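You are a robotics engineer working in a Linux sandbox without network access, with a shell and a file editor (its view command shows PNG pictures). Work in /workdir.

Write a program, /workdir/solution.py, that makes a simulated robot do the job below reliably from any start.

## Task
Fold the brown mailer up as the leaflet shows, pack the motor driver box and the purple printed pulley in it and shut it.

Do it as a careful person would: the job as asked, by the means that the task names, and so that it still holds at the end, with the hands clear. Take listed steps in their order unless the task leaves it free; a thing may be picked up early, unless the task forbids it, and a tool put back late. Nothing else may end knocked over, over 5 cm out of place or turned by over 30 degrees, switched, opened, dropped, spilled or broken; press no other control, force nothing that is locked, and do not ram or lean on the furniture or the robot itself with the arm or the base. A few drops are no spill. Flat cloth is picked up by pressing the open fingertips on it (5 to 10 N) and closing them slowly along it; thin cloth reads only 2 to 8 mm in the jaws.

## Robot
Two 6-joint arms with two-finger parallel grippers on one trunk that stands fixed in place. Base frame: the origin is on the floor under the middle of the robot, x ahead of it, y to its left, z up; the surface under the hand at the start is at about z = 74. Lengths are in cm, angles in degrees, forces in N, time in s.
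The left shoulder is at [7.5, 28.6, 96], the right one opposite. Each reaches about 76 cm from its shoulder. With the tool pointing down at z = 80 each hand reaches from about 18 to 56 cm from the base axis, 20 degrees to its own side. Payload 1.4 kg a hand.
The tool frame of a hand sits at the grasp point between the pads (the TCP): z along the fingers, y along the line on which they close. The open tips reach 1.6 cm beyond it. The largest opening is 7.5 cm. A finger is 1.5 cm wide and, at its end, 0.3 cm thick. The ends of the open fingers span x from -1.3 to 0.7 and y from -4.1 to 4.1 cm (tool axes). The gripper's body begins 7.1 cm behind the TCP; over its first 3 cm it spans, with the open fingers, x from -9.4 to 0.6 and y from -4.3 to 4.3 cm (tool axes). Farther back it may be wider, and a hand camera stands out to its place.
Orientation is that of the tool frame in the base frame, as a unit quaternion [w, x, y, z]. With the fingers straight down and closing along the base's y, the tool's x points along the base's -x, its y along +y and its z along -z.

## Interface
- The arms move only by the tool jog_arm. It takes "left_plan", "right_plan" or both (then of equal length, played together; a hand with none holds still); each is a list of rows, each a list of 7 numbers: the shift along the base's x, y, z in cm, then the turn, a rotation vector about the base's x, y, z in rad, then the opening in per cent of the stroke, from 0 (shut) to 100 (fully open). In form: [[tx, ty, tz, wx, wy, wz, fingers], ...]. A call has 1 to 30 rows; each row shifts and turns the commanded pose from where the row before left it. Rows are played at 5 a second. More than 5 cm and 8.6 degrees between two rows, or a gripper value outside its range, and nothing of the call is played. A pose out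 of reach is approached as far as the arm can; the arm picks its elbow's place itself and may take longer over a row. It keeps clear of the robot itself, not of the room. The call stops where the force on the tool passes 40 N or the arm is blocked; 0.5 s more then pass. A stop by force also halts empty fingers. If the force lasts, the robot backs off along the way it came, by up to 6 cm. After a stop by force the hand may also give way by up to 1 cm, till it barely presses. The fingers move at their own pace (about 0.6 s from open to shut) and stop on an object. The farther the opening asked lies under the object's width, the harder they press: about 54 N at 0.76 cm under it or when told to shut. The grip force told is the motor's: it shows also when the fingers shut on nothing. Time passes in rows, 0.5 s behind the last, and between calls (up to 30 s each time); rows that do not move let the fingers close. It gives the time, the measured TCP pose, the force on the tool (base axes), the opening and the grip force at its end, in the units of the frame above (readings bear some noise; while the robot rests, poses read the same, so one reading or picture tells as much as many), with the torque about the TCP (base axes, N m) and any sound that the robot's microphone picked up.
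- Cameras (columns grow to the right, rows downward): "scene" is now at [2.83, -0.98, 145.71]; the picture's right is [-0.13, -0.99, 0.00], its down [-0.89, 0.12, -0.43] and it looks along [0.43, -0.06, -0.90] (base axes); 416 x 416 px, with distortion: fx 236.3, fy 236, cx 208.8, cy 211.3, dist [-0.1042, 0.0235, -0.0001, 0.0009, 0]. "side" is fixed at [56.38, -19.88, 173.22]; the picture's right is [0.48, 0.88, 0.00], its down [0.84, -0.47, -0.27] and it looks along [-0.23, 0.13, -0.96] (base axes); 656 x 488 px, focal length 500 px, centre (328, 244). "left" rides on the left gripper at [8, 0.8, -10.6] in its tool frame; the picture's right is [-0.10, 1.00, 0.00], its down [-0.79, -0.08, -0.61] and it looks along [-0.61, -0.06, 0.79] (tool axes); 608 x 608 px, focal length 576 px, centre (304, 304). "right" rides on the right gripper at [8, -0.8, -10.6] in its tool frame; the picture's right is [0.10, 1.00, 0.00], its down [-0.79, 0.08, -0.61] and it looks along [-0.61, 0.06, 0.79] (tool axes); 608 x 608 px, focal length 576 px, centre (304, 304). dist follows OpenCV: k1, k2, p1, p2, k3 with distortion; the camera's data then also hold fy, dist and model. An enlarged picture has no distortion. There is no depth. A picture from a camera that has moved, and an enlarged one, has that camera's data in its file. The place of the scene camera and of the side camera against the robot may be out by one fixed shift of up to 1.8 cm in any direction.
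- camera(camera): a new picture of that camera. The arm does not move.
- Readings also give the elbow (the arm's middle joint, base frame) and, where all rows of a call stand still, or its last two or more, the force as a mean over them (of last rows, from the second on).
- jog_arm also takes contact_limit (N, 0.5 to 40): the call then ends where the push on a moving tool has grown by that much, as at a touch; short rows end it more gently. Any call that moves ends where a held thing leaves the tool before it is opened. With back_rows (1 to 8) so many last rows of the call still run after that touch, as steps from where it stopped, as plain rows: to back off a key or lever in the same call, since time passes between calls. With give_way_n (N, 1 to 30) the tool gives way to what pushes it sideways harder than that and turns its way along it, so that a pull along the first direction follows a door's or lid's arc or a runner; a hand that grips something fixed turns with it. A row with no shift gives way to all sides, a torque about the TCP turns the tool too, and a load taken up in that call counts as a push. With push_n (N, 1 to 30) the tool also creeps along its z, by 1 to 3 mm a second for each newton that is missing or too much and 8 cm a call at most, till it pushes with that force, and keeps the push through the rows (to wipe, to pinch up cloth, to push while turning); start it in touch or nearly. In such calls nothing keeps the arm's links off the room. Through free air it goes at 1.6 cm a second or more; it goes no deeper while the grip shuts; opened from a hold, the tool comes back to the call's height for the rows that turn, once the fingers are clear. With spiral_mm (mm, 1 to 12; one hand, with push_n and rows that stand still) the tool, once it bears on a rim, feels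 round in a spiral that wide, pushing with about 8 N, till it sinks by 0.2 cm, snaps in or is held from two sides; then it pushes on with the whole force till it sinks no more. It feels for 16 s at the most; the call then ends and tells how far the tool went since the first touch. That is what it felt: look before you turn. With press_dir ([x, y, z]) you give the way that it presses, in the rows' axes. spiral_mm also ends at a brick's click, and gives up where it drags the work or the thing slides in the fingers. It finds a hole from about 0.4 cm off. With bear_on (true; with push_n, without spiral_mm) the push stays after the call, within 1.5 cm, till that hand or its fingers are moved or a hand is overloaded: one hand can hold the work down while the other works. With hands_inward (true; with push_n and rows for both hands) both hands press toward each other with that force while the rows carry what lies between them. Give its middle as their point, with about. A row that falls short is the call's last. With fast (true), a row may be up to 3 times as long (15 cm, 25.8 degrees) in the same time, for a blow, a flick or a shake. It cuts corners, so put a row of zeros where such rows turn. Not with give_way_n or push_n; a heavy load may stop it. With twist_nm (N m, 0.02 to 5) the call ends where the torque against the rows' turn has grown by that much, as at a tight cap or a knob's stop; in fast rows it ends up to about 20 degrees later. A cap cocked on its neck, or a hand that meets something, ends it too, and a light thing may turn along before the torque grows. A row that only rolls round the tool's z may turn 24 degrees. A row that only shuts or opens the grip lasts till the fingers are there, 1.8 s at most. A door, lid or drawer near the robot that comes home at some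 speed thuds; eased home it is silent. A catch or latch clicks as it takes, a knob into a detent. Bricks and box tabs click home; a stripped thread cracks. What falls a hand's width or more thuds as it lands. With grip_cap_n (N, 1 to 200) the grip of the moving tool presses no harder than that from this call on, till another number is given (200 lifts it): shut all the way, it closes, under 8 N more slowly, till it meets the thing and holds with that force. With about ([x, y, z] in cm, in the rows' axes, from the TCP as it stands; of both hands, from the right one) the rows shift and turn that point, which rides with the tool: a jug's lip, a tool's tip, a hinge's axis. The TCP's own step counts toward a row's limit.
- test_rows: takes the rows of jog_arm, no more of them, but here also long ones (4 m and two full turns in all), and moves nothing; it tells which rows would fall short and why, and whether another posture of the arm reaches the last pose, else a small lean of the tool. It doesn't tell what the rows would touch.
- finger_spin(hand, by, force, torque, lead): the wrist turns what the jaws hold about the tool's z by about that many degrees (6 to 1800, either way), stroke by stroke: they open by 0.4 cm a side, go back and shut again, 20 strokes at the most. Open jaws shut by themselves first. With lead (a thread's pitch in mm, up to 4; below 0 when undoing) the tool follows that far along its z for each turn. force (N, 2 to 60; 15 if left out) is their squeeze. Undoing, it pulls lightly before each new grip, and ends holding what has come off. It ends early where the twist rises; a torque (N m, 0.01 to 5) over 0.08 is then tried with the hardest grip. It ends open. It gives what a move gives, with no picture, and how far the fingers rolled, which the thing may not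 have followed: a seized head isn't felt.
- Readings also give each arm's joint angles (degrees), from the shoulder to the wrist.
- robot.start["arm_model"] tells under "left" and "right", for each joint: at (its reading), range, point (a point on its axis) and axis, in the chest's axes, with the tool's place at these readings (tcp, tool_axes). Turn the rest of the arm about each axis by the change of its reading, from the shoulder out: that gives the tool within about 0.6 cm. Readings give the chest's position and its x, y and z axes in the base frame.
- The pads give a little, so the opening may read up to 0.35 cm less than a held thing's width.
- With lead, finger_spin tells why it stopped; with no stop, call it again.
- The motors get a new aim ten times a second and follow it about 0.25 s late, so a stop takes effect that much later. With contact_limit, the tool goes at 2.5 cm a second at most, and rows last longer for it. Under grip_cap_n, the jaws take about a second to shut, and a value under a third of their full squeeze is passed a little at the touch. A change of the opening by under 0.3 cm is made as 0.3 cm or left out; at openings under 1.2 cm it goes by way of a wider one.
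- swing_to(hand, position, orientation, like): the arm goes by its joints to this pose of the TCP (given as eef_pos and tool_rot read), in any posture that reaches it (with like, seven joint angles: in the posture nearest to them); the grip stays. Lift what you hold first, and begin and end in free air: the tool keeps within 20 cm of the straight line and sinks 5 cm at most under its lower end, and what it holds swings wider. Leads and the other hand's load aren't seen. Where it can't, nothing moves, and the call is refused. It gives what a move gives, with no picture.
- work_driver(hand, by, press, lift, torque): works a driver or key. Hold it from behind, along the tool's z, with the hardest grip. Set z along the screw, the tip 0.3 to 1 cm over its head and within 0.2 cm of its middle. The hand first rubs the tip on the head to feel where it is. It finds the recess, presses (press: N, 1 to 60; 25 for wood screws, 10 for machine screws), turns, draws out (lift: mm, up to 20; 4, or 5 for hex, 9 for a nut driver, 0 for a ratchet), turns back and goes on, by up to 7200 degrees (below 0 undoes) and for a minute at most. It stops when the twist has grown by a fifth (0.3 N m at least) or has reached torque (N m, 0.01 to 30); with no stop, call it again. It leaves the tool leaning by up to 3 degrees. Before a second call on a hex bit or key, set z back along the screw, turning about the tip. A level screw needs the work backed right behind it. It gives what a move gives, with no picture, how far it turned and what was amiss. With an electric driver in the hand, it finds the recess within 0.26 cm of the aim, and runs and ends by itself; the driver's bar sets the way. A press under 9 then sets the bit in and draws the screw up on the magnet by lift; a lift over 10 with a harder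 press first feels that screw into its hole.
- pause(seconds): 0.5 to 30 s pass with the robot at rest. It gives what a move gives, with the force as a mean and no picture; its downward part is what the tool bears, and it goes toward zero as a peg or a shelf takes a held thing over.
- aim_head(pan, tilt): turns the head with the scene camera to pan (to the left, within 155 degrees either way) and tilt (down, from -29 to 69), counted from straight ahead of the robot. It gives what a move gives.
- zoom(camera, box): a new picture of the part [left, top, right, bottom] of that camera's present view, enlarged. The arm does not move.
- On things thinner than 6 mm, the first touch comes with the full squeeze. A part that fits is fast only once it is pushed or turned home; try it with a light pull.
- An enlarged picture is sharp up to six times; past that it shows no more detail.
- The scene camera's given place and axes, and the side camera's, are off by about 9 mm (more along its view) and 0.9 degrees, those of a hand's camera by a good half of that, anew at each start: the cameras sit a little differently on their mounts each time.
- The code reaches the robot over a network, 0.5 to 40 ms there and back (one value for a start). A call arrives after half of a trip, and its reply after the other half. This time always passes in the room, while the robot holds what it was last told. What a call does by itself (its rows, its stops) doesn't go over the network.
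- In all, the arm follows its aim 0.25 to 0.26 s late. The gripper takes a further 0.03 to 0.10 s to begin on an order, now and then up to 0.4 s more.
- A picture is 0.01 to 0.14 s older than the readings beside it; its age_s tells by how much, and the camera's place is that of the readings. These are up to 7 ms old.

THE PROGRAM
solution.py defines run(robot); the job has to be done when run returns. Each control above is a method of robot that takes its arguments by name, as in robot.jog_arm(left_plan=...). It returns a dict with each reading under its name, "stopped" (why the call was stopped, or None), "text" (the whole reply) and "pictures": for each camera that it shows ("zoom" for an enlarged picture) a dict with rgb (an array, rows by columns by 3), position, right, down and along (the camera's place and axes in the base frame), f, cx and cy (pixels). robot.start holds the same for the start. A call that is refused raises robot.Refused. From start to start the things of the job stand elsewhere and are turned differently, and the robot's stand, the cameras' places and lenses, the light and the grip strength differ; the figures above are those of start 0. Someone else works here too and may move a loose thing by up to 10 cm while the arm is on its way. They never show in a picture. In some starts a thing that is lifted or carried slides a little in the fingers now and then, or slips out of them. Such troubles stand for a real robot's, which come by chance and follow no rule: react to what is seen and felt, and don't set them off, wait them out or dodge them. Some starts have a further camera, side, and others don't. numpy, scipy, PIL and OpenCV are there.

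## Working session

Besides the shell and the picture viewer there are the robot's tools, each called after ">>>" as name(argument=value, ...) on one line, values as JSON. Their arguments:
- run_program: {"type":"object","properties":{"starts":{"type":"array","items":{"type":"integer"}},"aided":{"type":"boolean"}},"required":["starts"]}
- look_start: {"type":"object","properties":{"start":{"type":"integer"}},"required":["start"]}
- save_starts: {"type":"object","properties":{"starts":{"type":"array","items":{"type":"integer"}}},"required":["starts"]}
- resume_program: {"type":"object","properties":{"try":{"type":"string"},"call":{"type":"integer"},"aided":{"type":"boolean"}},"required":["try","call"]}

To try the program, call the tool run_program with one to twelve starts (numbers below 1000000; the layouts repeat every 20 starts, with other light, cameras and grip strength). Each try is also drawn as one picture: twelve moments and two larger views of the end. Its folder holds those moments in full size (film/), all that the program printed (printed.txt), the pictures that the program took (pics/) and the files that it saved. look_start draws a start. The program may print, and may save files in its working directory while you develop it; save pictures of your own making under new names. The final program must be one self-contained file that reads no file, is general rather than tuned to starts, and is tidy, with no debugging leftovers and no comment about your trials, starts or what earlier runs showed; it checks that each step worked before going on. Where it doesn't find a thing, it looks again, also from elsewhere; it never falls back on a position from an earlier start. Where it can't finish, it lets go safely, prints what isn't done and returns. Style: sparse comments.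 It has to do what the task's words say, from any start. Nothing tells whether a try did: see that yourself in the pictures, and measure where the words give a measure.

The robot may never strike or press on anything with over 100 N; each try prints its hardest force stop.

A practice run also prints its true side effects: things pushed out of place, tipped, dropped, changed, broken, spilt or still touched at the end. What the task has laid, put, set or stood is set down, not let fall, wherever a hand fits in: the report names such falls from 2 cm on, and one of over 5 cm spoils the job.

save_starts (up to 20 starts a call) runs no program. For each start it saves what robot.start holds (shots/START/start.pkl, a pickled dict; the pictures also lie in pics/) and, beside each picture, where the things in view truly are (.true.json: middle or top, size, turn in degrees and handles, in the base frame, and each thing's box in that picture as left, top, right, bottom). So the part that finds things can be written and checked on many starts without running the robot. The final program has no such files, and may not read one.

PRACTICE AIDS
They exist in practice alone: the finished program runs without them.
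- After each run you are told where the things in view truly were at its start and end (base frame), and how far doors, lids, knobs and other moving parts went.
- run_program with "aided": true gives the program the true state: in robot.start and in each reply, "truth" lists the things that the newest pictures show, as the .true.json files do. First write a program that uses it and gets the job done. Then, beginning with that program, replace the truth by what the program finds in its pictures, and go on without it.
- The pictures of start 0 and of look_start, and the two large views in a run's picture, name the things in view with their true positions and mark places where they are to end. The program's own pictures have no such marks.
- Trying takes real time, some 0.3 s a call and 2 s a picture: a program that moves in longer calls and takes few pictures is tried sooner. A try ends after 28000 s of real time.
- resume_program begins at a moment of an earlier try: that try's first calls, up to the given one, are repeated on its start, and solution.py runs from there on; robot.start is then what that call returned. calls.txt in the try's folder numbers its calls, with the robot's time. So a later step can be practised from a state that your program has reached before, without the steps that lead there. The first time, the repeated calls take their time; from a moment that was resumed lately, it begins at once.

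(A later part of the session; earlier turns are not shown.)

```bash
cd /workdir; cat dev/sum.py; cat dev/l.sh; sed -n '/CK choose_lane/,$p' runs/080_start12/log.txt | cut -c1-200 | head -90
```

```text
import sys,glob,re,os
# sum.py NNN [stage,stage] : one block per run of that number
for d in sorted(glob.glob(f'/workdir/runs/{sys.argv[1]}_*')):
    L=open(d+'/log.txt').read().split('\n'); prev={}; out=[]
    for i,l in enumerate(L):
        m=re.match(r'(\d+) (=\w+|error): (M\S+)(.*)',l)
        if m:
            now=dict(re.findall(r'(\w+)=(-?\d+)',m[4])); ch=[f'{k}{v}' for k,v in now.items() if abs(int(v)-int(prev.get(k,0)))>=3]
            prev.update({k:v for k,v in now.items() if abs(int(v)-int(prev.get(k,0)))>=3})
            t=re.search(r' z\S+ t\S+',m[4])
            out.append(f"{m[2][1:]}@{m[1]}"+(' '+m[3] if m[2] in('=calibrate','=square_up','=slide_to_work','=set_box','=lock2','=stop','=home','error') else '')+(t[0] if t else '')+(' '+' '.join(ch) if ch else ''))
        elif '!!' in l and 'heard' not in l and 'held thing' not in l: out.append('!'+l.strip()[3:70])
        elif ' LOOK ' in l: out.append(l[:70])
        elif l.startswith(('FAIL','SHUT')): out.append(l[:170])
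    print(os.path.basename(d),'| '.join(out),'\n')
#!/bin/bash
# l.sh [from-pattern] : log of last run
d=${D:-$(ls -d /workdir/runs/* | tail -1)}; echo $d; sed -n "/${1:-.}/,\$p" $d/log.txt | grep -v ' look ' | cut -c1-${W:-200}; tail -5 $d/printed.txt
CK choose_lane call 60 clock 53 real 5
62 look hold d0.0 y-0 q0.96
63 hold14: | l 5.9,11.0,0.3 e2.2,-0.5,3.2 r-3,-5,1 F2,1,10 w3.5 f+/T-0.1 f+/Lbear*@0 f-/T-0.1 f-/Louter*@0
64 look hold d0.0 y0 q0.96
66 look hold d0.0 y0 q0.96
67 hold14: | r 6.0,-11.0,0.5 e2.3,2.4,3.0 r6,-5,1 F1,0,12 w3.5 f+/T+0.1 f+/Rbear*@0 f-/T+0.1 f-/Router*@0
68 look hold d0.0 y0 q0.96
69 square42: M31.3,3.3,-8 | l 4.1,11.0,0.6 e6.5,0.3,2.4 r-1,-14,-0 F5,2,8 w3.5 f+/T+0.3 f+/Lbear*@0 f+/Louter0.3@0 f-/T+0.1 f-/Louter*@0 | r 5.4,-11.0,0.5 e4.6,3.2,2.7 r8,-9,-1 F5,-1,10 w3.5 f+/T+0.2 
70 releas19: M31.1,3.4,-8 | l 4.2,11.1,4.2 e-0.1,0.1,-0.3 r0,0,0 F-0,-1,-2 w3.5  | r 5.5,-11.2,4.4 e-0.1,-0.1,-0.2 r-0,1,-0 F4,2,-3 w3.5 
72 look square_up d0.2 y0 q0.96
73 =square_up: M31.1,3.4,-8 
CK square_up call 73 clock 77 real 35
75 look hold d0.2 y0 q0.96
76 hold14: | r 16.3,-5.7,-0.2 e6.4,5.6,8.1 r14,-12,1 F-5,-3,26 w7.5 f+/T-0.6 f+/lid*@1 f-/T-0.5 f-/lid*@0
77 look hold d0.2 y0 q0.96
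79 pry_wi61: | l 17.6,12.7,0.4 e0.3,0.0,1.2 r-1,-1,0 F6,0,5 w4.5 f+/T-0.2 | r 16.1,-5.7,-0.2 e6.3,5.6,8.1 r14,-11,1 F-4,-2,27 w7.5 f+/T-0.7 f+/lid*@1 f-/T-0.5 f-/lid*@0
80 pry_wi62: | l 17.6,11.4,0.3 e0.7,1.9,1.4 r3,-1,1 F-5,4,6 w4.5 f+/T-0.3 | r 16.3,-5.5,-0.0 e6.3,4.9,8.1 r12,-11,0 F-6,-5,27 w7.5 f+/T-0.4 f+/lid*@0 f-/T-0.3 f-/lid*@0
81 pry_wi63: | l 17.4,9.8,0.6 e1.2,8.2,-1.7 r16,-1,3 F-4,16,3 w4.6 f+/T-0.2 f+/Lwing*@0 | r 16.3,-5.2,0.3 e5.9,1.6,7.3 r6,-10,-2 F-1,-8,26 w7.5 f+/T-0.1 f+/lid*@0 f-/T+0.0 f-/lid*@0
82 pry_wi68: Lwing=9 | l 17.4,9.7,1.4 e1.0,8.5,-2.9 r17,-1,3 F-3,18,-0 w4.6 f+/Lwing*@0 | r 16.3,-5.2,0.3 e5.9,1.6,7.3 r6,-10,-2 F-2,-10,27 w7.5 f+/T-0.1 f+/lid*@0 f-/T-0.0 f-/lid*@0
83 pry_wi68: Lwing=25 | l 17.4,9.4,2.7 e1.0,8.2,-2.2 r16,-1,3 F1,13,2 w4.6 f+/Lwing*@0 | r 16.3,-5.2,0.3 e5.9,1.6,7.3 r6,-10,-2 F-1,-9,26 w7.5 f+/T-0.1 f+/lid*@0 f-/T-0.0 f-/lid*@0
84 pry_wi68: Lwing=78 | l 17.4,6.6,5.6 e0.3,2.6,1.3 r4,-0,2 F5,5,8 w4.5 f+/Lwing*@0 | r 16.3,-5.3,0.2 e6.1,2.9,7.7 r9,-10,-1 F-5,-9,27 w7.5 f+/T-0.2 f+/lid*@0 f-/T-0.1 f-/lid*@0
85 pry_wi72: Lwing=47 | l 17.8,12.1,5.2 e-0.0,-0.2,-0.2 r0,0,0 F-3,-0,-1 w4.5  | r 16.1,-5.7,-0.3 e6.2,5.6,8.0 r14,-11,1 F-4,-4,26 w7.5 f+/T-0.7 f+/lid*@1 f-/T-0.5 f-/lid*@0
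87 pry_wi61: M31.2,3.4,-8 Lwing=20 | l 17.6,12.5,0.4 e0.5,-0.1,1.2 r-1,-1,0 F5,-1,4 w4.5 f+/T-0.3 f-/Lwing*@0 | r 16.1,-5.7,-0.1 e6.3,5.6,8.2 r14,-11,1 F-3,-1,26 w7.5 f+/T-0.6 f+/lid*@0 f-/T-0.4 f-/li
88 pry_wi62: Lwing=33 | l 17.6,11.2,0.3 e0.8,1.7,1.4 r2,-1,1 F-6,5,6 w4.5 f+/T-0.3 f-/Lwing0.0@0 | r 16.1,-5.6,0.1 e6.3,4.8,8.1 r12,-11,0 F-2,-4,27 w7.5 f+/T-0.3 f+/lid*@0 f-/T-0.2 f-/lid*@0
89 pry_wi63: Lwing=69 | l 17.0,5.5,1.0 e0.9,4.2,-1.3 r8,-1,2 F-1,8,1 w4.5 f+/T-0.0 f+/lid*@0 f+/Lwing*@2 | r 16.2,-5.2,0.3 e5.9,1.7,7.3 r6,-10,-2 F-1,-9,26 w7.5 f+/T-0.1 f+/lid*@0 f-/T+0.0 f-/lid*@0
90 pry_wi72: Lwing=47 | l 17.5,12.0,2.3 e-0.2,-0.2,-0.3 r0,1,0 F1,-1,-2 w4.5  | r 16.0,-5.8,-0.2 e6.3,5.6,8.1 r14,-11,1 F-4,-3,26 w7.5 f+/T-0.6 f+/lid*@1 f-/T-0.5 f-/lid*@0
91 take_w103: | l 17.8,17.1,5.7 e0.0,0.1,-0.3 r0,-0,0 F2,-0,-0 w3.9 
92 releas19: M31.1,3.3,-8 | r 15.9,-5.6,3.6 e-0.1,-0.0,-0.2 r0,1,0 F-1,-1,-1 w7.5 
93 look take_wing d0.1 y0 q0.90 Lwing0/45
95 look hold d0.1 y0 q0.90 Lwing0/45
96 hold14: | r 16.1,-5.6,-0.1 e6.3,5.8,8.2 r14,-12,1 F-2,-4,26 w7.5 f+/T-0.5 f+/lid*@0 f-/T-0.4 f-/lid*@0
97 look hold d0.1 y0 q0.90 Lwing0/45
99 pry_wi61: Lwing=22 | l 17.5,12.5,0.3 e0.3,-0.1,1.1 r-1,-0,0 F-8,0,3 w4.6 f+/T-0.3 f-/Lwing*@0 | r 16.1,-5.6,-0.2 e6.3,5.8,8.1 r14,-11,1 F-4,-3,27 w7.5 f+/T-0.6 f+/lid*@1 f-/T-0.5 f-/lid*@0
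100 pry_wi62: | l 17.5,11.8,0.3 e0.7,2.3,1.4 r3,-1,1 F-9,5,6 w4.6 f+/T-0.3 f-/Lwing*@0 | r 16.3,-5.4,0.0 e6.3,5.0,8.0 r12,-11,0 F-4,-5,28 w7.5 f+/T-0.4 f+/lid*@0 f-/T-0.3 f-/lid*@0
101 pry_wi63: Lwing=69 | l 16.9,5.5,1.0 e0.7,4.1,-1.3 r8,-1,2 F7,7,0 w4.7 f+/T-0.0 f+/lid*@0 f+/Lwing*@2 | r 16.2,-5.1,0.3 e5.9,1.8,7.3 r6,-10,-2 F-2,-9,26 w7.5 f+/T-0.1 f+/lid*@0 f-/T+0.0 f-/lid*@0
102 pry_wi72: Lwing=47 | l 17.6,12.0,2.2 e-0.2,-0.3,-0.3 r0,1,0 F-1,1,-0 w4.6  | r 16.1,-5.6,-0.2 e6.2,5.7,8.1 r14,-12,1 F-2,-3,26 w7.5 f+/T-0.6 f+/lid*@0 f-/T-0.4 f-/lid*@0
104 pry_wi61: Lwing=24 | l 17.6,12.3,0.3 e0.3,-0.3,1.1 r-1,-1,0 F-6,1,4 w4.6 f+/T-0.3 f-/Lwing*@0 | r 16.1,-5.6,-0.2 e6.2,5.8,8.1 r14,-12,1 F-2,-3,26 w7.5 f+/T-0.6 f+/lid*@0 f-/T-0.4 f-/lid*@0
105 pry_wi62: Lwing=28 | l 17.6,11.6,0.3 e0.7,2.1,1.4 r2,-1,1 F1,5,6 w4.6 f+/T-0.3 f-/Lwing*@0 | r 16.2,-5.4,0.1 e6.2,5.0,8.1 r12,-11,0 F-3,-5,27 w7.5 f+/T-0.4 f+/lid*@0 f-/T-0.2 f-/lid*@0
106 pry_wi63: Lwing=70 | l 16.8,5.4,1.0 e0.7,4.1,-1.3 r8,-1,2 F5,7,0 w4.7 f+/T-0.1 f+/lid*@0 f+/Lwing*@2 | r 16.2,-5.1,0.3 e5.9,1.8,7.3 r6,-10,-2 F-3,-10,28 w7.5 f+/T-0.1 f+/lid*@0 f-/T-0.0 f-/lid*@0
107 pry_wi72: Lwing=47 | l 17.7,11.9,2.3 e-0.1,-0.3,-0.2 r0,0,0 F-3,-0,0 w4.6  | r 16.1,-5.7,-0.3 e6.2,5.7,8.0 r13,-11,1 F-2,-2,27 w7.5 f+/T-0.7 f+/lid*@1 f-/T-0.5 f-/lid*@0
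108 take_w103: | l 17.7,16.9,5.5 e-0.2,-0.1,-0.5 r0,0,0 F11,0,-1 w4.0 
109 releas19: M31.0,3.3,-8 | r 15.8,-5.6,3.6 e-0.3,-0.0,-0.2 r0,1,0 F0,0,-2 w7.5 
110 look take_wing d0.2 y-0 q0.87 Lwing0/47
112 look hold d0.2 y-0 q0.88 Lwing0/47
113 hold14: | r 16.1,-5.4,-0.1 e6.3,6.0,8.1 r14,-11,1 F-3,-2,27 w7.5 f+/T-0.5 f+/lid*@0 f-/T-0.4 f-/lid*@0
114 look hold d0.2 y-0 q0.89 Lwing0/47
116 pry_wi61: Lwing=24 | l 17.6,12.3,0.4 e0.3,-0.3,1.2 r-1,-1,-0 F2,-0,4 w4.6 f+/T-0.3 f-/Lwing*@0 | r 16.1,-5.3,-0.1 e6.2,6.0,8.1 r14,-11,1 F-3,-4,24 w7.5 f+/T-0.6 f+/lid*@0 f-/T-0.4 f-/lid*@0
117 pry_wi62: | l 17.6,11.7,0.3 e0.7,2.2,1.4 r3,-1,1 F-2,5,5 w4.6 f+/T-0.3 f-/Lwing*@0 | r 16.3,-5.2,0.1 e6.3,5.3,8.1 r13,-11,0 F-3,-5,27 w7.5 f+/T-0.3 f+/lid*@0 f-/T-0.2 f-/lid*@0
118 pry_wi63: Lwing=70 | l 16.9,5.4,1.0 e0.7,4.1,-1.3 r8,-1,2 F2,8,-0 w4.7 f+/T-0.0 f+/lid*@0 f+/Lwing*@2 | r 16.3,-4.8,0.3 e5.9,2.1,7.3 r6,-9,-2 F-5,-11,28 w7.5 f+/T-0.1 f+/lid*@0 f-/T+0.0 f-/lid*@0
119 pry_wi72: Lwing=47 | l 17.6,12.0,2.2 e-0.3,-0.2,-0.4 r0,0,0 F-9,1,0 w4.6  | r 16.1,-5.3,-0.1 e6.3,6.0,8.1 r14,-12,1 F-3,-2,26 w7.5 f+/T-0.5 f+/lid*@0 f-/T-0.4 f-/lid*@0
121 pry_wi61: Lwing=24 | l 17.6,12.2,0.4 e0.2,-0.4,1.2 r-1,-1,-0 F3,0,4 w4.6 f+/T-0.3 f-/Lwing*@0 | r 16.1,-5.3,-0.1 e6.3,6.1,8.1 r14,-12,1 F-2,-1,26 w7.5 f+/T-0.5 f+/lid*@0 f-/T-0.4 f-/lid*@0
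122 pry_wi62: | l 17.5,11.6,0.3 e0.6,2.1,1.4 r3,-1,1 F-8,6,6 w4.6 f+/T-0.3 f-/Lwing*@0 | r 16.2,-5.2,-0.0 e6.2,5.3,8.0 r12,-11,0 F-4,-4,27 w7.5 f+/T-0.4 f+/lid*@0 f-/T-0.3 f-/lid*@0
123 pry_wi63: Lwing=69 | l 16.8,5.4,1.0 e0.6,4.1,-1.3 r8,-1,2 F4,8,1 w4.7 f+/T-0.0 f+/lid*@0 f+/Lwing*@2 | r 16.3,-4.8,0.3 e5.9,2.1,7.3 r6,-10,-2 F-4,-11,27 w7.5 f+/T-0.1 f+/lid*@0 f-/T+0.0 f-/lid*@0
124 pry_wi72: Lwing=47 | l 17.6,12.0,2.2 e-0.3,-0.2,-0.4 r0,0,0 F6,-1,-2 w4.6  | r 16.1,-5.3,-0.2 e6.2,6.1,8.0 r14,-11,1 F-3,-2,27 w7.5 f+/T-0.6 f+/lid*@1 f-/T-0.5 f-/lid*@0
125 take_w103: | l 17.7,16.8,5.6 e-0.3,-0.1,-0.4 r0,0,-0 F7,-0,-2 w4.1 
126 releas19: | r 16.0,-5.0,3.6 e-0.1,0.3,-0.2 r0,0,-0 F5,2,-2 w7.5 
127 look take_wing d0.2 y-0 q0.88 Lwing0/45
129 look hold d0.2 y-0 q0.88 Lwing0/45
130 hold14: | r 16.1,-5.1,-0.1 e6.2,6.3,8.1 r14,-11,1 F-4,-3,26 w7.5 f+/T-0.5 f+/lid*@0 f-/T-0.4 f-/lid*@0
131 look hold d0.2 y-0 q0.89 Lwing0/45
133 pry_wi61: Lwing=22 | l 17.6,12.3,0.3 e0.2,-0.3,1.1 r-0,-1,0 F-9,1,4 w4.5 f+/T-0.3 f-/Lwing*@0 | r 16.0,-5.1,-0.1 e6.2,6.3,8.1 r14,-11,1 F-4,-3,26 w7.5 f+/T-0.6 f+/lid*@0 f-/T-0.4 f-/lid*@0
134 pry_wi62: | l 17.6,11.7,0.3 e0.6,2.2,1.4 r3,-1,1 F4,4,7 w4.5 f+/T-0.3 f-/Lwing*@0 | r 16.1,-5.0,-0.0 e6.1,5.5,8.0 r13,-11,0 F-2,-4,26 w7.5 f+/T-0.5 f+/lid*@0 f-/T-0.3 f-/lid*@0
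135 pry_wi63: M31.0,3.4,-8 Lwing=70 | l 16.7,5.3,1.0 e0.5,4.1,-1.3 r8,-1,2 F-6,10,2 w4.6 f+/T-0.1 f+/lid*@0 f+/Lwing*@2 | r 16.2,-4.6,0.3 e5.8,2.4,7.3 r6,-10,-2 F-2,-8,26 w7.5 f+/T-0.1 f+/lid*@0 f-/T+
136 pry_wi72: Lwing=47 | l 17.5,11.6,1.9 e-0.4,-0.5,-0.7 r0,0,-0 F0,-1,-1 w4.5  | r 16.0,-5.2,-0.3 e6.1,6.3,7.9 r14,-11,1 F-4,-4,27 w7.5 f+/T-0.8 f+/lid*@1 f-/T-0.6 f-/back0.3@1 f-/lid*@0
138 pry_wi61: Lwing=25 | l 17.4,11.9,0.3 e0.1,-0.6,1.1 r-1,-1,0 F-11,3,4 w4.5 f+/T-0.3 f-/Lwing*@0 | r 16.0,-5.2,-0.2 e6.2,6.3,8.0 r14,-11,1 F-4,-3,27 w7.5 f+/T-0.6 f+/lid*@1 f-/T-0.5 f-/lid*@0
139 pry_wi62: Lwing=28 | l 17.5,11.3,0.3 e0.5,2.0,1.4 r2,-1,1 F-2,5,4 w4.5 f+/T-0.3 f-/Lwing0.1@0 | r 16.2,-5.0,0.0 e6.2,5.6,8.0 r12,-11,0 F-4,-4,27 w7.5 f+/T-0.4 f+/lid*@0 f-/T-0.3 f-/lid*@0
140 pry_wi63: Lwing=70 | l 16.7,5.3,0.9 e0.5,4.1,-1.4 r9,-1,2 F-5,10,1 w4.6 f+/T-0.1 f+/lid*@0 f+/Lwing*@2 | r 16.2,-4.6,0.3 e5.8,2.3,7.3 r6,-9,-2 F-4,-9,27 w7.5 f+/T-0.1 f+/lid*@0 f-/T+0.0 f-/lid*@0
141 pry_wi72: Lwing=47 | l 17.4,11.6,2.2 e-0.5,-0.5,-0.4 r0,0,-0 F8,-3,-3 w4.5  | r 16.2,-5.3,-0.1 e6.4,6.2,8.1 r14,-12,1 F-4,-2,27 w7.5 f+/T-0.6 f+/lid*@0 f-/T-0.4 f-/lid*@0
142 take_w103: | l 17.7,16.6,5.7 e-0.4,-0.3,-0.3 r0,0,0 F-0,-0,-0 w3.9 
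143 releas19: | r 16.1,-4.8,3.6 e-0.1,0.4,-0.3 r-0,1,-0 F1,0,-2 w7.5 
144 look take_wing d0.2 y-0 q0.87 Lwing0/47
146 look hold d0.2 y-0 q0.87 Lwing0/47
147 hold14: | r 16.1,-5.0,-0.2 e6.3,6.5,8.1 r14,-11,1 F-4,-3,26 w7.5 f+/T-0.6 f+/lid*@0 f-/T-0.4 f-/lid*@0
148 look hold d0.2 y-0 q0.87 Lwing0/47
150 pry_wi61: Lwing=24 | l 17.4,12.0,0.4 e0.0,-0.5,1.1 r-1,-1,-0 F2,0,4 w4.5 f+/T-0.3 f-/Lwing*@0 | r 16.1,-5.0,-0.1 e6.3,6.5,8.1 r15,-11,1 F-3,-3,26 w7.5 f+/T-0.6 f+/lid*@0 f-/T-0.4 f-/lid*@0
151 pry_wi62: Lwing=35 | l 17.4,10.8,0.3 e0.4,1.5,1.4 r3,-1,1 F2,4,7 w4.5 f+/T-0.3 f-/Lwing0.2@0 | r 16.2,-4.8,0.1 e6.2,5.7,8.1 r13,-11,0 F-2,-5,26 w7.5 f+/T-0.3 f+/lid*@0 f-/T-0.2 f-/lid*@0
152 pry_wi63: Lwing=70 | l 16.8,5.3,1.0 e0.6,4.1,-1.3 r8,-1,2 F5,8,1 w4.6 f+/T-0.0 f+/lid*@0 f+/Lwing*@2 | r 16.3,-4.5,0.3 e5.9,2.5,7.3 r7,-9,-2 F-3,-10,27 w7.5 f+/T-0.1 f+/lid*@0 f-/T+0.0 f-/lid*@0
153 pry_wi72: Lwing=47 | l 17.5,11.5,2.1 e-0.4,-0.6,-0.5 r0,0,-0 F10,-1,-3 w4.5  | r 16.1,-5.0,-0.2 e6.3,6.5,8.0 r14,-11,1 F-4,-4,26 w7.5 f+/T-0.6 f+/lid*@1 f-/T-0.5 f-/lid*@0
155 pry_wi61: Lwing=27 | l 17.4,11.8,0.4 e0.0,-0.7,1.1 r-1,-0,0 F-5,-0,3 w4.5 f+/T-0.3 f-/Lwing*@0 | r 16.1,-5.0,-0.2 e6.3,6.5,8.0 r14,-11,1 F-4,-3,26 w7.5 f+/T-0.6 f+/lid*@1 f-/T-0.5 f-/lid*@0
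156 pry_wi62: | l 17.3,11.3,0.3 e0.4,1.9,1.4 r3,-1,1 F-3,6,5 w4.6 f+/T-0.3 f-/Lwing0.1@0 | r 16.2,-4.8,-0.0 e6.2,5.7,8.0 r12,-11,0 F-3,-3,26 w7.5 f+/T-0.5 f+/lid*@0 f-/T-0.3 f-/lid*@0
157 pry_wi63: Lwing=70 | l 16.7,5.3,1.0 e0.5,4.1,-1.3 r8,-1,2 F-2,9,1 w4.6 f+/T-0.0 f+/lid*@0 f+/Lwing*@2 | r 16.3,-4.5,0.3 e5.9,2.5,7.2 r6,-9,-2 F-4,-9,26 w7.5 f+/T-0.1 f+/lid*@0 f-/T-0.0 f-/lid*@0
158 pry_wi72: Lwing=47 | l 17.4,11.4,2.1 e-0.5,-0.7,-0.5 r0,0,-0 F7,-1,-2 w4.5  | r 16.3,-5.1,-0.1 e6.5,6.4,8.1 r14,-11,1 F-2,-2,27 w7.5 f+/T-0.6 f+/lid*@0 f-/T-0.4 f-/lid*@0
159 take_w103: | l 17.7,16.3,5.8 e-0.3,-0.6,-0.2 r0,0,-0 F-2,0,-1 w3.9 
160 releas19: | r 16.1,-4.5,3.4 e-0.0,0.6,-0.4 r-0,1,-0 F-1,-2,-0 w7.5 
161 look take_wing d0.2 y-0 q0.87 Lwing0/47
FAIL take_wing106 Failed("the lid's wing could not be lifted")
161 error: 
```

```bash
cd /workdir; for d in runs/076_start{0,3,5} runs/078_start{3,14,18} runs/080_start{3,14,18}; do echo $d; grep -h 'pry_wi' $d/log.txt | tail -n +3| sed -E 's/^[0-9]+ pry_wi[0-9]+: ?(M\S+)? ?([LR]wing=[0-9-]+)?[^|]*\| [lr] [^,]*,([^ ]*) .*/\2 \3/' | tr '\n' ';' | cut -c1-250; echo; done
```

```text
runs/076_start0
Rwing=25 -9.7,2.5;Rwing=30 -9.7,2.9;Rwing=32 -9.7,3.0;Rwing=38 -9.5,3.4;Rwing=14 -12.1,3.3;

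runs/076_start3
Lwing=8 9.7,1.6;Lwing=24 9.3,2.8;Lwing=44 8.6,4.3;Lwing=20 11.8,3.9;

runs/076_start5
Lwing=17 10.0,2.1;Lwing=33 9.5,3.3;Lwing=14 12.3,3.2;

runs/078_start3
 9.8,0.7;Lwing=8 9.8,1.5;Lwing=22 9.5,2.6;Lwing=39 9.0,3.8;Lwing=22 11.9,3.7;

runs/078_start14
 10.1,0.5;Lwing=26 9.7,2.7;Lwing=34 9.6,3.3;Lwing=13 12.0,3.3;

runs/078_start18
 -9.6,0.5;Rwing=15 -9.4,1.8;Rwing=61 -7.3,5.0;Rwing=44 -11.8,4.5;

runs/080_start3
 9.7,0.7;Lwing=5 9.8,1.2;Lwing=20 9.5,2.5;Lwing=30 9.3,3.2;Lwing=36 9.2,3.7;Lwing=14 12.0,3.4;

runs/080_start14
 10.1,0.3;Lwing=19 9.8,2.0;Lwing=43 8.9,3.7;Lwing=22 12.1,3.7;

runs/080_start18
 -9.9,0.4;Rwing=21 -9.6,2.3;Rwing=37 -9.2,3.3;Rwing=15 -12.0,3.3;
```

```bash
cd /workdir; sed -n '/CK lock2/,$p' runs/080_start18/log.txt | grep -E 'seat|lies|find|LOOK|!!' | cut -c1-140 | head -40; cat src/things.py
```

```text
304 find motor 36.7,21.8 off-4.2,-5.2 y-39
lies [-1.01 26.3   0.  ] 359.9857637198196
311 find motor 37.4,20.6 off-3.5,-6.4 y50
lies [-0.36 25.1   0.  ] 269.02294402127734
318 find motor 37.4,20.6 off-3.5,-6.4 y50
lies [-0.37 25.1   0.  ] 269.0181267366869
328 find motor 40.6,27.1 off-0.3,0.1 y0
lies [ 2.83 31.61  0.  ] 219.01667261379902
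seat 0.29608287980800757 -1.300219245179696
343 find motor 37.6,12.7 off-0.2,-0.2 y0
lies [-0.17 17.19  0.  ] 180.06495974286008
355 find motor 37.7,12.7 off-0.1,-0.2 y0
lies [-0.07 17.19  0.  ] 179.03625591639556
367 find motor 37.7,12.8 off-0.1,-0.2 y0
lies [-0.08 17.3   0.  ] 178.0544171495806
from eyes import *

Kind = namedtuple("Kind", "name side length width height ahead")
DRIVER = Kind("motor driver box", LEFT, 8.0, 4.8, 1.8, 0.9)
PULLEY = Kind("purple printed pulley", RIGHT, 4.9, 4.9, 1.7, 0.0)
STRIPE = 1.45


def spot_pulley(view, near, reach):
    r, g, b = np.moveaxis(view.rgb, -1, 0)
    cell, n = 0.2, int((reach + 4) / 0.2)
    purple = view.overhead(np.clip(((np.minimum(r, b) - g) / (b + 20) - 0.08) / 0.08, 0, 1), near + PULLEY.height / 2 * Z, n, cell)
    grid = np.moveaxis(np.mgrid[-n:n + 1, -n:n + 1], 0, -1) * cell
    peak = grid.reshape(-1, 2)[cv2.GaussianBlur(purple, (0, 0), 1.5 / cell).argmax()]
    purple = purple * (np.linalg.norm(grid - peak, axis=-1) < 5)
    area = purple.sum() * cell ** 2
    middle = near[:2] + np.tensordot(purple, grid, 2) / (purple.sum() + 1e-9)
    return Place(*middle, 0), min(area / 20, 1)


def spot_driver(view, near, reach):
    """Finds the label by its blue stripe and its white field."""
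    r, g, b = np.moveaxis(view.rgb, -1, 0)
    blue = np.clip(((b - np.maximum(r, g)) / (b + 20) - 0.06) / 0.14, 0, 1) * (g > r - 0.08 * b)
    length, width, place = DRIVER.length / 2, DRIVER.width / 2, Place(*near[:2], 0)
    for cell, reach, yaws in ((0.3, reach, range(0, 360, 5)), (0.1, 0.8, range(-5, 6))):
        half, best = int(5.6 / cell), (-np.inf,)
        n, middle = half + int(reach / cell), vec(*place.origin[:2], near[2] + DRIVER.height)
        blues, lights = (view.overhead(image, middle, n, cell) for image in (blue, np.log(b + 15)))
        lights = np.maximum(lights, np.median(lights) - 0.15)
        for yaw in yaws:
            u, v = np.tensordot(rot(Z, place.yaw + yaw)[:2, :2].T, np.mgrid[-half:half + 1, -half:half + 1] * cell, 1)
            label, around = (np.clip((np.minimum(length - abs(u), width - abs(v)) + by) / cell + 0.5, 0, 1) for by in (0, 0.8))
            stripe = label * np.clip((v - width + STRIPE) / cell + 0.5, 0, 1)
            stripe, field, ring = ((a / a.sum()).astype(np.float32) for a in (stripe, label - stripe, around - label))
            bluer = cv2.matchTemplate(blues, stripe - field - ring, cv2.TM_CCORR)
            score = bluer + np.clip(cv2.matchTemplate(lights, field - ring, cv2.TM_CCORR), -0.3, 0.3) * np.clip(8 * bluer, 0, 2)
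            i, j = np.unravel_index(score.argmax(), score.shape)
            best = max(best, (score[i, j], bluer[i, j], (i + half - n) * cell, (j + half - n) * cell, yaw))
        place = Place(*(place.origin[:2] + best[2:4]), place.yaw + best[4])
    return place, min(best[1] / 0.5, 1)


def spot(view, kind, near, reach):
    """Where the thing lies within reach of a point at the height of its foot, or None."""
    place, clarity = (spot_driver if kind is DRIVER else spot_pulley)(view, near, reach)
    return place if clarity > 0.4 else None
```

```bash
cd /workdir; cat dev/sheet.py; ls runs/080_start18/pics | tail -45 | grep png | tr '\n' ' '; sed -n '/CK lock2/,$p' runs/080_start18/log.txt | cut -c1-130 | sed -n '5,60p' | grep -v ' look '
```

```text
import sys,glob,cv2,numpy as np,os
# usage: sheet.py cols size files/globs...
cols,size=int(sys.argv[1]),int(sys.argv[2])
fs=[f for g in sys.argv[3:] for f in sorted(glob.glob(g))]
rows=(len(fs)+cols-1)//cols
W=np.zeros((rows*size,cols*size,3),np.uint8)
for i,f in enumerate(fs):
    im=cv2.imread(f); k=size/max(im.shape[:2]); im=cv2.resize(im,None,fx=k,fy=k,interpolation=cv2.INTER_AREA if k<1 else cv2.INTER_CUBIC)[:size,:size]
    g=float(os.environ.get('G',1))
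    if g!=1: im=(255*(im/255)**(1/g)).astype(np.uint8)
    cv2.putText(im,os.path.basename(f)[:-4],(3,im.shape[0]-5),0,0.45,(255,0,0),1,cv2.LINE_AA)
    W[i//cols*size:i//cols*size+im.shape[0],i%cols*size:i%cols*size+im.shape[1]]=im
cv2.imwrite('/workdir/v/a.png',W); print(len(fs),W.shape)
365_zoom.png 366_zoom.png 367_zoom.png 369_left.png 372_left.png 375_left.png 377_zoom.png 378_left.png 383_zoom.png 384_zoom.png 385_zoom.png 388_left.png 391_left.png 396_zoom.png 397_zoom.png 398_zoom.png 400_left.png 403_left.png 408_zoom.png 409_zoom.png 410_zoom.png 412_left.png 416_left.png 301 let_go13: | r -2.6,-21.9,12.1 e-0.2,0.2,0.1 r0,0,0 F-0,-1,1 w7.5 
304 find motor 36.7,21.8 off-4.2,-5.2 y-39
lies [-1.01 26.3   0.  ] 359.9857637198196
307 stand_44: | l -2.9,26.8,8.3 e-0.3,0.4,-0.2 r1,0,-0 F-1,-0,-4 w7.5 
308 stand_45: | l -3.2,22.4,12.0 e0.1,0.2,-0.0 r0,0,-0 F-1,1,-1 w7.5 
311 find motor 37.4,20.6 off-3.5,-6.4 y50
lies [-0.36 25.1   0.  ] 269.02294402127734
314 stand_44: | l -0.9,26.2,8.1 e-0.0,0.0,-0.5 r0,0,-0 F2,0,-2 w7.5 
315 stand_45: | l -3.1,22.4,11.9 e0.0,0.3,-0.1 r0,0,-0 F-2,0,-3 w7.5 
318 find motor 37.4,20.6 off-3.5,-6.4 y50
lies [-0.37 25.1   0.  ] 269.0181267366869
321 stand_44: | l -1.0,26.4,8.3 e-0.0,0.3,-0.3 r1,0,-0 F3,-0,-1 w7.5 
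322 stand_45: | l -3.2,22.3,11.7 e-0.0,0.2,-0.3 r-0,0,-1 F-1,1,-0 w7.5 
328 find motor 40.6,27.1 off-0.3,0.1 y0
lies [ 2.83 31.61  0.  ] 219.01667261379902
331 pick56: | l 2.2,30.7,0.8 e0.2,0.1,0.3 r-0,0,-0 F-0,-0,1 w7.5 
334 carry83: | l -1.4,17.2,3.0 e0.2,0.1,-0.0 r0,0,0 F1,-0,0 w4.7 
seat 0.29608287980800757 -1.300219245179696
339 stand_44: | l -2.6,17.7,8.4 e-0.1,0.6,-0.1 r0,1,-0 F-1,1,-2 w6.0 
340 stand_45: | l -3.2,22.3,11.8 e-0.0,0.2,-0.2 r1,0,-0 F-2,-0,-2 w6.0 
343 find motor 37.6,12.7 off-0.2,-0.2 y0
lies [-0.17 17.19  0.  ] 180.06495974286008
346 pick56: | l -1.3,17.2,0.7 e0.2,0.1,0.1 r-0,0,-0 F1,-0,1 w7.5 
351 stand_44: | l -2.6,17.4,8.1 e-0.2,0.3,-0.4 r0,1,-0 F3,-2,-1 w6.0 
352 stand_45: | l -3.5,22.3,11.8 e-0.3,0.2,-0.2 r0,1,-0 F-1,-2,-3 w6.0 
355 find motor 37.7,12.7 off-0.1,-0.2 y0
lies [-0.07 17.19  0.  ] 179.03625591639556
358 pick56: | l -1.5,17.4,0.6 e0.0,0.3,0.1 r-0,-0,-0 F0,0,1 w7.5 
363 stand_44: | l -2.2,17.4,8.3 e0.1,0.3,-0.3 r0,1,-0 F0,-0,-2 w6.0 
364 stand_45: | l -3.2,22.2,11.7 e-0.1,0.0,-0.3 r0,0,-0 F-3,2,-1 w6.0 
367 find motor 37.7,12.8 off-0.1,-0.2 y0
lies [-0.08 17.3   0.  ] 178.0544171495806
370 pick56: | l -1.2,17.2,0.9 e0.3,-0.0,0.3 r0,0,-1 F-1,0,2 w7.5 
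375 stand_44: | l -2.4,17.6,8.2 e-0.1,0.4,-0.4 r0,1,-0 F2,-1,-3 w6.0 
376 stand_45: | l -3.2,22.5,11.9 e-0.1,0.4,-0.1 r0,1,-0 F-0,-1,-2 w6.0 
FAIL pack116 pack112 Failed('the motor driver box could not be put in the mailer')
376 error: 
```

```bash
cd /workdir; cat src/view.py; sed -n 1,60p src/eyes.py
```

```text
from card import *


class View:
    """A picture without distortion, with the place of its camera."""

    def __init__(self, picture):
        self.f, self.centre = picture["f"], vec(picture["cx"], picture["cy"]) - 0.5
        self.eye = vec(*picture["position"])
        u, _, vt = np.linalg.svd(np.array([picture["right"], picture["down"], picture["along"]], float))
        self.axes = u @ vt
        self.rgb = cv2.GaussianBlur(np.asarray(picture["rgb"], np.float32), (0, 0), 0.9)
        self.shade()

    def shade(self):
        self.hidden = np.zeros(self.rgb.shape[:2], np.uint8)
        r, g, b = np.moveaxis(self.rgb, -1, 0)
        brown = np.clip(((r - b) / (r + 20) - 0.1) / 0.18, 0, 1)
        self.brown = brown * np.clip((0.1 - np.abs((g - b) / (r + 20) - 0.6 * (r - b) / (r + 20))) / 0.04, 0, 1)
        self.light, self.likely = np.log(r + g + 30), self.brown

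    def moved(self, shift, turn):
        other = copy.copy(self)
        other.eye, other.axes = self.eye + shift, self.axes @ Rotation.from_rotvec(turn).as_matrix().T
        return other

    def project(self, points):
        d = (np.atleast_2d(points) - self.eye) @ self.axes.T
        return self.centre + self.f * d[:, :2] / np.maximum(d[:, 2:], 0.1)

    def on_plane(self, pixels, z):
        pixels = np.atleast_2d(pixels)
        d = np.c_[(pixels - self.centre) / self.f, np.ones(len(pixels))] @ self.axes
        return self.eye + d * ((z - self.eye[2]) / d[:, 2:])

    def scale(self, points):
        """Pixels to the centimetre at these points."""
        return self.f / np.maximum((np.atleast_2d(points) - self.eye) @ self.axes[2], 1.0)

    def overhead(self, image, middle, n, cell):
        """An image of this view as it lies on the level plane through `middle`: rows along x, columns along y."""
        grid = np.mgrid[-n:n + 1, -n:n + 1, :1].reshape(3, -1).T * cell + middle
        pixels = self.project(grid).reshape(2 * n + 1, -1, 2)
        return (sample(image, pixels) * self.holds(pixels)).astype(np.float32)

    def outline(self, card):
        shape = np.zeros_like(self.hidden)
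        for outline in card.outlines():
            cv2.fillPoly(shape, [np.round(self.project(outline) * 16).astype(np.int32)], 1, shift=4)
        return shape > 0

    def discount(self, hands, backdrop):
        """Marks what tells nothing of the card: what the arms cover, and what is brown without it."""
        for side, pose in hands.items():
            for centres, radius in arm_shapes(side, pose):
                if ((centres - self.eye) @ self.axes[2]).min() > 5:
                    ring = np.array([(cos(a), sin(a)) for a in range(0, 360, 30)]) * (radius + 0.5)
                    points = self.project(centres)[:, None] + self.scale(centres)[:, None, None] * ring
                    cv2.fillConvexPoly(self.hidden, cv2.convexHull(points.reshape(-1, 2).astype(np.int32)), 1)
        pixels = np.moveaxis(np.indices(self.hidden.shape)[::-1], 0, -1)
        on_table = self.on_plane(pixels.reshape(-1, 2), TABLE)
        behind = sample(backdrop.likely, backdrop.project(on_table).reshape(pixels.shape)) if backdrop else 0
        self.likely = np.where(self.hidden, 0.5, self.brown * (1 - behind / 2))

    def without(self, card):
        """Leaves the card out of what is brown, so that the view can serve as a backdrop."""
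        self.likely = cv2.dilate(self.brown * (1 - cv2.dilate(self.outline(card).astype(np.uint8), np.ones((7, 7)))), np.ones((3, 3)))
        return self

    def holds(self, pixels, margin=2):
        within = ((pixels > margin) & (pixels < vec(*self.rgb.shape[1::-1]) - 1 - margin)).all(-1)
        column, row = np.moveaxis(pixels * within[..., None], -1, 0).astype(int)
        return within & (self.hidden[row, column] == 0)


def sample(image, pixels):
    pixels = pixels.astype(np.float32)
    return cv2.remap(image, pixels[..., 0], pixels[..., 1], cv2.INTER_LINEAR, borderMode=cv2.BORDER_REPLICATE)


class Edges:
    """The edges of the card that a view should show."""

    def __init__(self, view, card):
        normals = card.R[:, :, 2]
        face = np.sign(np.einsum("ij,ij->i", normals, view.eye - card.t))
        local = np.c_[RIM_AT, face[RIM_PANEL] * THICK / 2]
        P = card.points(RIM_PANEL, local)
        out = np.einsum("nij,nj->ni", card.R[RIM_PANEL][:, :, :2], RIM_OUT)
        along = np.cross(normals[RIM_PANEL], out)
        pixel = view.project(P)
        way = (view.project(P + 0.1 * along) - pixel)[:, ::-1] * (1, -1)
        way /= np.linalg.norm(way, axis=1, keepdims=True) + 1e-9
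        spread = np.einsum("ni,ni->n", view.project(P + 0.1 * out) - pixel, way) / (0.1 * view.scale(P))
        way *= np.sign(spread)[:, None]
        bent = np.einsum("ni,ni->n", normals[RIM_PANEL], normals[RIM_BEYOND]) < cos(35)
        keep = np.flatnonzero(view.holds(pixel) & ((RIM_BEYOND < 0) | bent) & (np.abs(spread) > 0.08))
        gap = 0.4 / np.linalg.norm(P[keep] - view.eye, axis=1)
        front = card.hits(view.eye, P[keep] - 0.15 * out[keep])
        front[np.arange(len(keep)), RIM_PANEL[keep]] = np.inf
        keep = keep[front.min(1) > 1 - gap]
        beside = P[keep] + 0.1 * (way[keep] @ view.axes[:2])
        behind = card.hits(view.eye, beside)
        behind[np.arange(len(keep)), RIM_PANEL[keep]] = np.inf
        self.free = np.isinf(behind.min(1))
        self.panel, self.local, self.pixel, self.way = RIM_PANEL[keep], local[keep], pixel[keep], way[keep]
        self.scale, self.view = view.scale(P[keep]), view

    def strengths(self, offsets):
        """How much the picture looks like each edge at these offsets (cm) across it."""
        at = self.pixel[:, None] + self.way[:, None] * (self.scale[:, None] * offsets)[..., None]
        step = 1.6 * self.way[:, None]
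        inner, outer = sample(self.view.brown, at - step), sample(self.view.brown, at + step)
        shade = sample(self.view.light, at - step) - sample(self.view.light, at + step)
        outline = np.maximum(inner - outer, inner * np.clip(shade, 0, 0.6) / 0.6)
        overlap = inner * np.clip(np.abs(shade), 0, 0.25) / 0.25
        return np.where(self.free[:, None], outline, 0.7 * overlap) * self.view.holds(at)

    def find(self, reach):
        """Moves each edge to where the picture shows it, within reach (cm); gives how clearly it shows."""
        offsets = np.linspace(-reach, reach, 2 * int(min(reach * self.scale.max(), 40)) + 3)
        strength = self.strengths(offsets)
        rating = cv2.GaussianBlur((strength * np.exp(-0.5 * (offsets / reach) ** 2)).astype(np.float32), (5, 1), 1.0)
        best = rating.argmax(1)
        self.found = self.pixel + self.way * (self.scale * offsets[best])[:, None]
        self.weight = np.clip((strength[np.arange(len(best)), best] - 0.15) / 0.35, 0, 1)
        return self.weight

    def misfit(self, view, card):
        d = view.project(card.points(self.panel, self.local)) - self.found
        return self.weight * np.einsum("ni,ni->n", d, self.way) / self.scale


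def fit(model, start, spread, reaches, guess=None, trust=0.0):
    """Fits the numbers that `model` turns into (view, card) pairs; `spread` tells how far each may be off `start`."""
    spread = vec(*spread)
    x, unit = np.zeros(len(start)) if guess is None else (guess - start) / spread, np.eye(len(start))
    for reach in reaches:
        edges = [Edges(view, card) for view, card in model(start + x * spread)]
        for e in edges:
            e.find(reach)

        def misfit(x):
            return np.concatenate([e.misfit(*pair) for e, pair in zip(edges, model(start + x * spread))])

        off, step, prior = misfit(x), np.zeros(len(x)), (0.12 * reach) ** 2 + trust
        slope = np.array([(misfit(x + 0.01 * d) - off) / 0.01 for d in unit])
        for _ in range(5):
            weighted = slope / (1 + ((off + step @ slope) / (0.25 * reach)) ** 2)
            step = -np.linalg.solve(weighted @ slope.T + prior * unit, weighted @ off + prior * x)
        x = x + step
    shown = np.concatenate([Edges(view, card).find(0.15) for view, card in model(start + x * spread)] + [[0]])
    return start + x * spread, shown.mean()


def cover(view, card):
    """Square centimetres within the card's outline that look like it, less those that don't."""
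    return (2 * view.likely[view.outline(card)] - 1).sum() / view.scale(card.place.origin)[0] ** 2


def follow(view, card, spreads, slide=1.0):
    """Fits the card's place, and the creases in `spreads`, to a view; also gives how clearly its edges show there."""
    spread = vec(slide, slide, 3 * slide, *spreads.values())

    def model(x):
        return card.changed(x[:3], {name: card.angles[name] + by for name, by in zip(spreads, x[3:])})

    x = np.zeros(len(spread))
    for size in (0.7, 0.7, 0.35):
        for way in np.diag(spread):
            tries = x + np.outer(vec(0, -1, 1, -2, 2) * size, way)
            x = max(tries, key=lambda t: cover(view, model(t)) - 2 * np.sum((t / spread) ** 2))
    x, quality = fit(lambda x: [(view, model(x))], np.zeros(len(x)), spread, (1.0, 0.7, 0.5, 0.35, 0.25), x, 0.1)
    return model(x), quality


def gauge(view, card, crease):
    """The angle at which a crease best explains the view; where little shows, the one it has."""
    def rating(by):
        bent = card.changed(angles={crease: card.angles[crease] + by})
        return cover(view, bent) + 1.5 * (Edges(view, bent).find(0.2) - 0.6).sum() - 2 * min((by / 8) ** 2, 2)

    lowest = -36 if "ear" in crease[0] else -4
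    return card.angles[crease] + max((by for by in range(-132, 100, 4) if lowest <= card.angles[crease] + by < 110), key=rating)
from view import *


def fingertips(light):
    """Where the two open fingertips lie in a hand camera's picture."""
    window = cv2.normalize(light[150:450], None, 0, 255, cv2.NORM_MINMAX).astype(np.uint8)
    dark = cv2.threshold(window, 0, 1, cv2.THRESH_BINARY_INV + cv2.THRESH_OTSU)[1]
    parts = cv2.connectedComponents(cv2.morphologyEx(dark, cv2.MORPH_OPEN, np.ones((3, 3), np.uint8)))[1]
    tips = []
    for column in (90, 517):
        rows, columns = np.nonzero(parts == parts[-1, column])
        top = rows < rows.min() + 10
        tips.append((columns[top].mean(), rows[top].mean() + 150))
    return np.array(tips)


def camera_mount(side, view, reading, light):
    """The hand camera's place and axes in the tool frame, the place corrected by where it sees the fingertips."""
    eye, axes = reading.R.T @ (view.eye - reading.p), view.axes @ reading.R
    rays = np.c_[(fingertips(light) - view.centre) / view.f, [1, 1]] @ axes
    apart = vec(0, OPEN + 0.38, 0)
    depths = np.linalg.lstsq(np.c_[-rays[0], rays[1]], apart, rcond=None)[0]
    seen = vec(0.53, 0, 1.5) - depths @ rays / 2
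    sound = np.linalg.norm(seen - eye) < 2.0 and np.linalg.norm(np.c_[-rays[0], rays[1]] @ depths - apart) < 0.4
    return (seen if sound else eye), axes


def aligned(view, card):
    """A hand camera's view, moved so that it agrees with the flat blank; and how well it does."""
    cell = 8
    n, margin = view.rgb.shape[0] // cell, int(view.f * np.radians(9) / cell)
    grid = (np.mgrid[-margin:n + margin, -margin:n + margin][::-1].reshape(2, -1).T + 0.5) * cell - 0.5
    shape = np.isfinite(card.hits(view.eye, view.on_plane(grid, TABLE + THICK)).min(1)).reshape(n + 2 * margin, -1)
    brown, light = (cv2.resize(image, (n, n), interpolation=cv2.INTER_AREA) for image in (view.brown, view.light))
    evidence = (brown - 0.5) * (light > np.percentile(light, 80) - 0.6)
    score = cv2.matchTemplate(shape.astype(np.float32), evidence.astype(np.float32), cv2.TM_CCORR)
    down, right = (np.array(np.unravel_index(score.argmax(), score.shape)) - margin) * cell / view.f
    start = np.r_[0, 0, 0, view.axes[1] * right - view.axes[0] * down]
    x, quality = fit(lambda x: [(view.moved(x[:3], x[3:]), card)], start, [1] * 3 + [0.06] * 3, (1.5, 1.2, 0.8, 0.5, 0.3, 0.2))
    return view.moved(x[:3], x[3:]), quality


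class Sighting:
    """A hand's true pose as its camera tells it, with a weight for each direction."""

    def __init__(self, side, reading, view, card, mount):
        self.side, self.reading = side, reading
        self.q = joints(side, reading)[0]
        self.torques = weight_torques(self.q)
        self.R = view.axes.T @ mount[1]
        self.p = view.eye - self.R @ mount[0]
        edges = Edges(view, card)
        edges.find(0.2)

        def misfit(x):
            return edges.misfit(view.moved(x[:3] + np.cross(x[3:], view.eye - self.p), x[3:]), card)

        J = np.array([(misfit(1e-3 * d) - misfit(np.zeros(6))) / 1e-3 for d in np.eye(6)]).T / 0.25
        spread = np.linalg.inv(J.T @ J + 1e-3 * np.eye(6)) + np.diag([0.1] * 3 + [0.004] * 3) ** 2
        self.weight = np.linalg.cholesky(np.linalg.inv(spread)).T
```

```bash
cd /workdir; ls runs/080_start18/pics | grep png | awk -F_ '$1>335 && $1<366' | tr '\n' ' '; cd runs/080_start18/pics; python3 /workdir/dev/sheet.py 4 330 34[34]_zoom.png 346_left.png 372_left.png 375_left.png 378_left.png 388_left.png 391_left.png 403_left.png
```

```text
336_zoom.png 343_zoom.png 344_zoom.png 345_zoom.png 347_left.png 350_zoom.png 351_zoom.png 352_zoom.png 354_left.png 357_zoom.png 358_zoom.png 359_zoom.png 362_left.png 365_zoom.png 8 (660, 1320, 3)
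```

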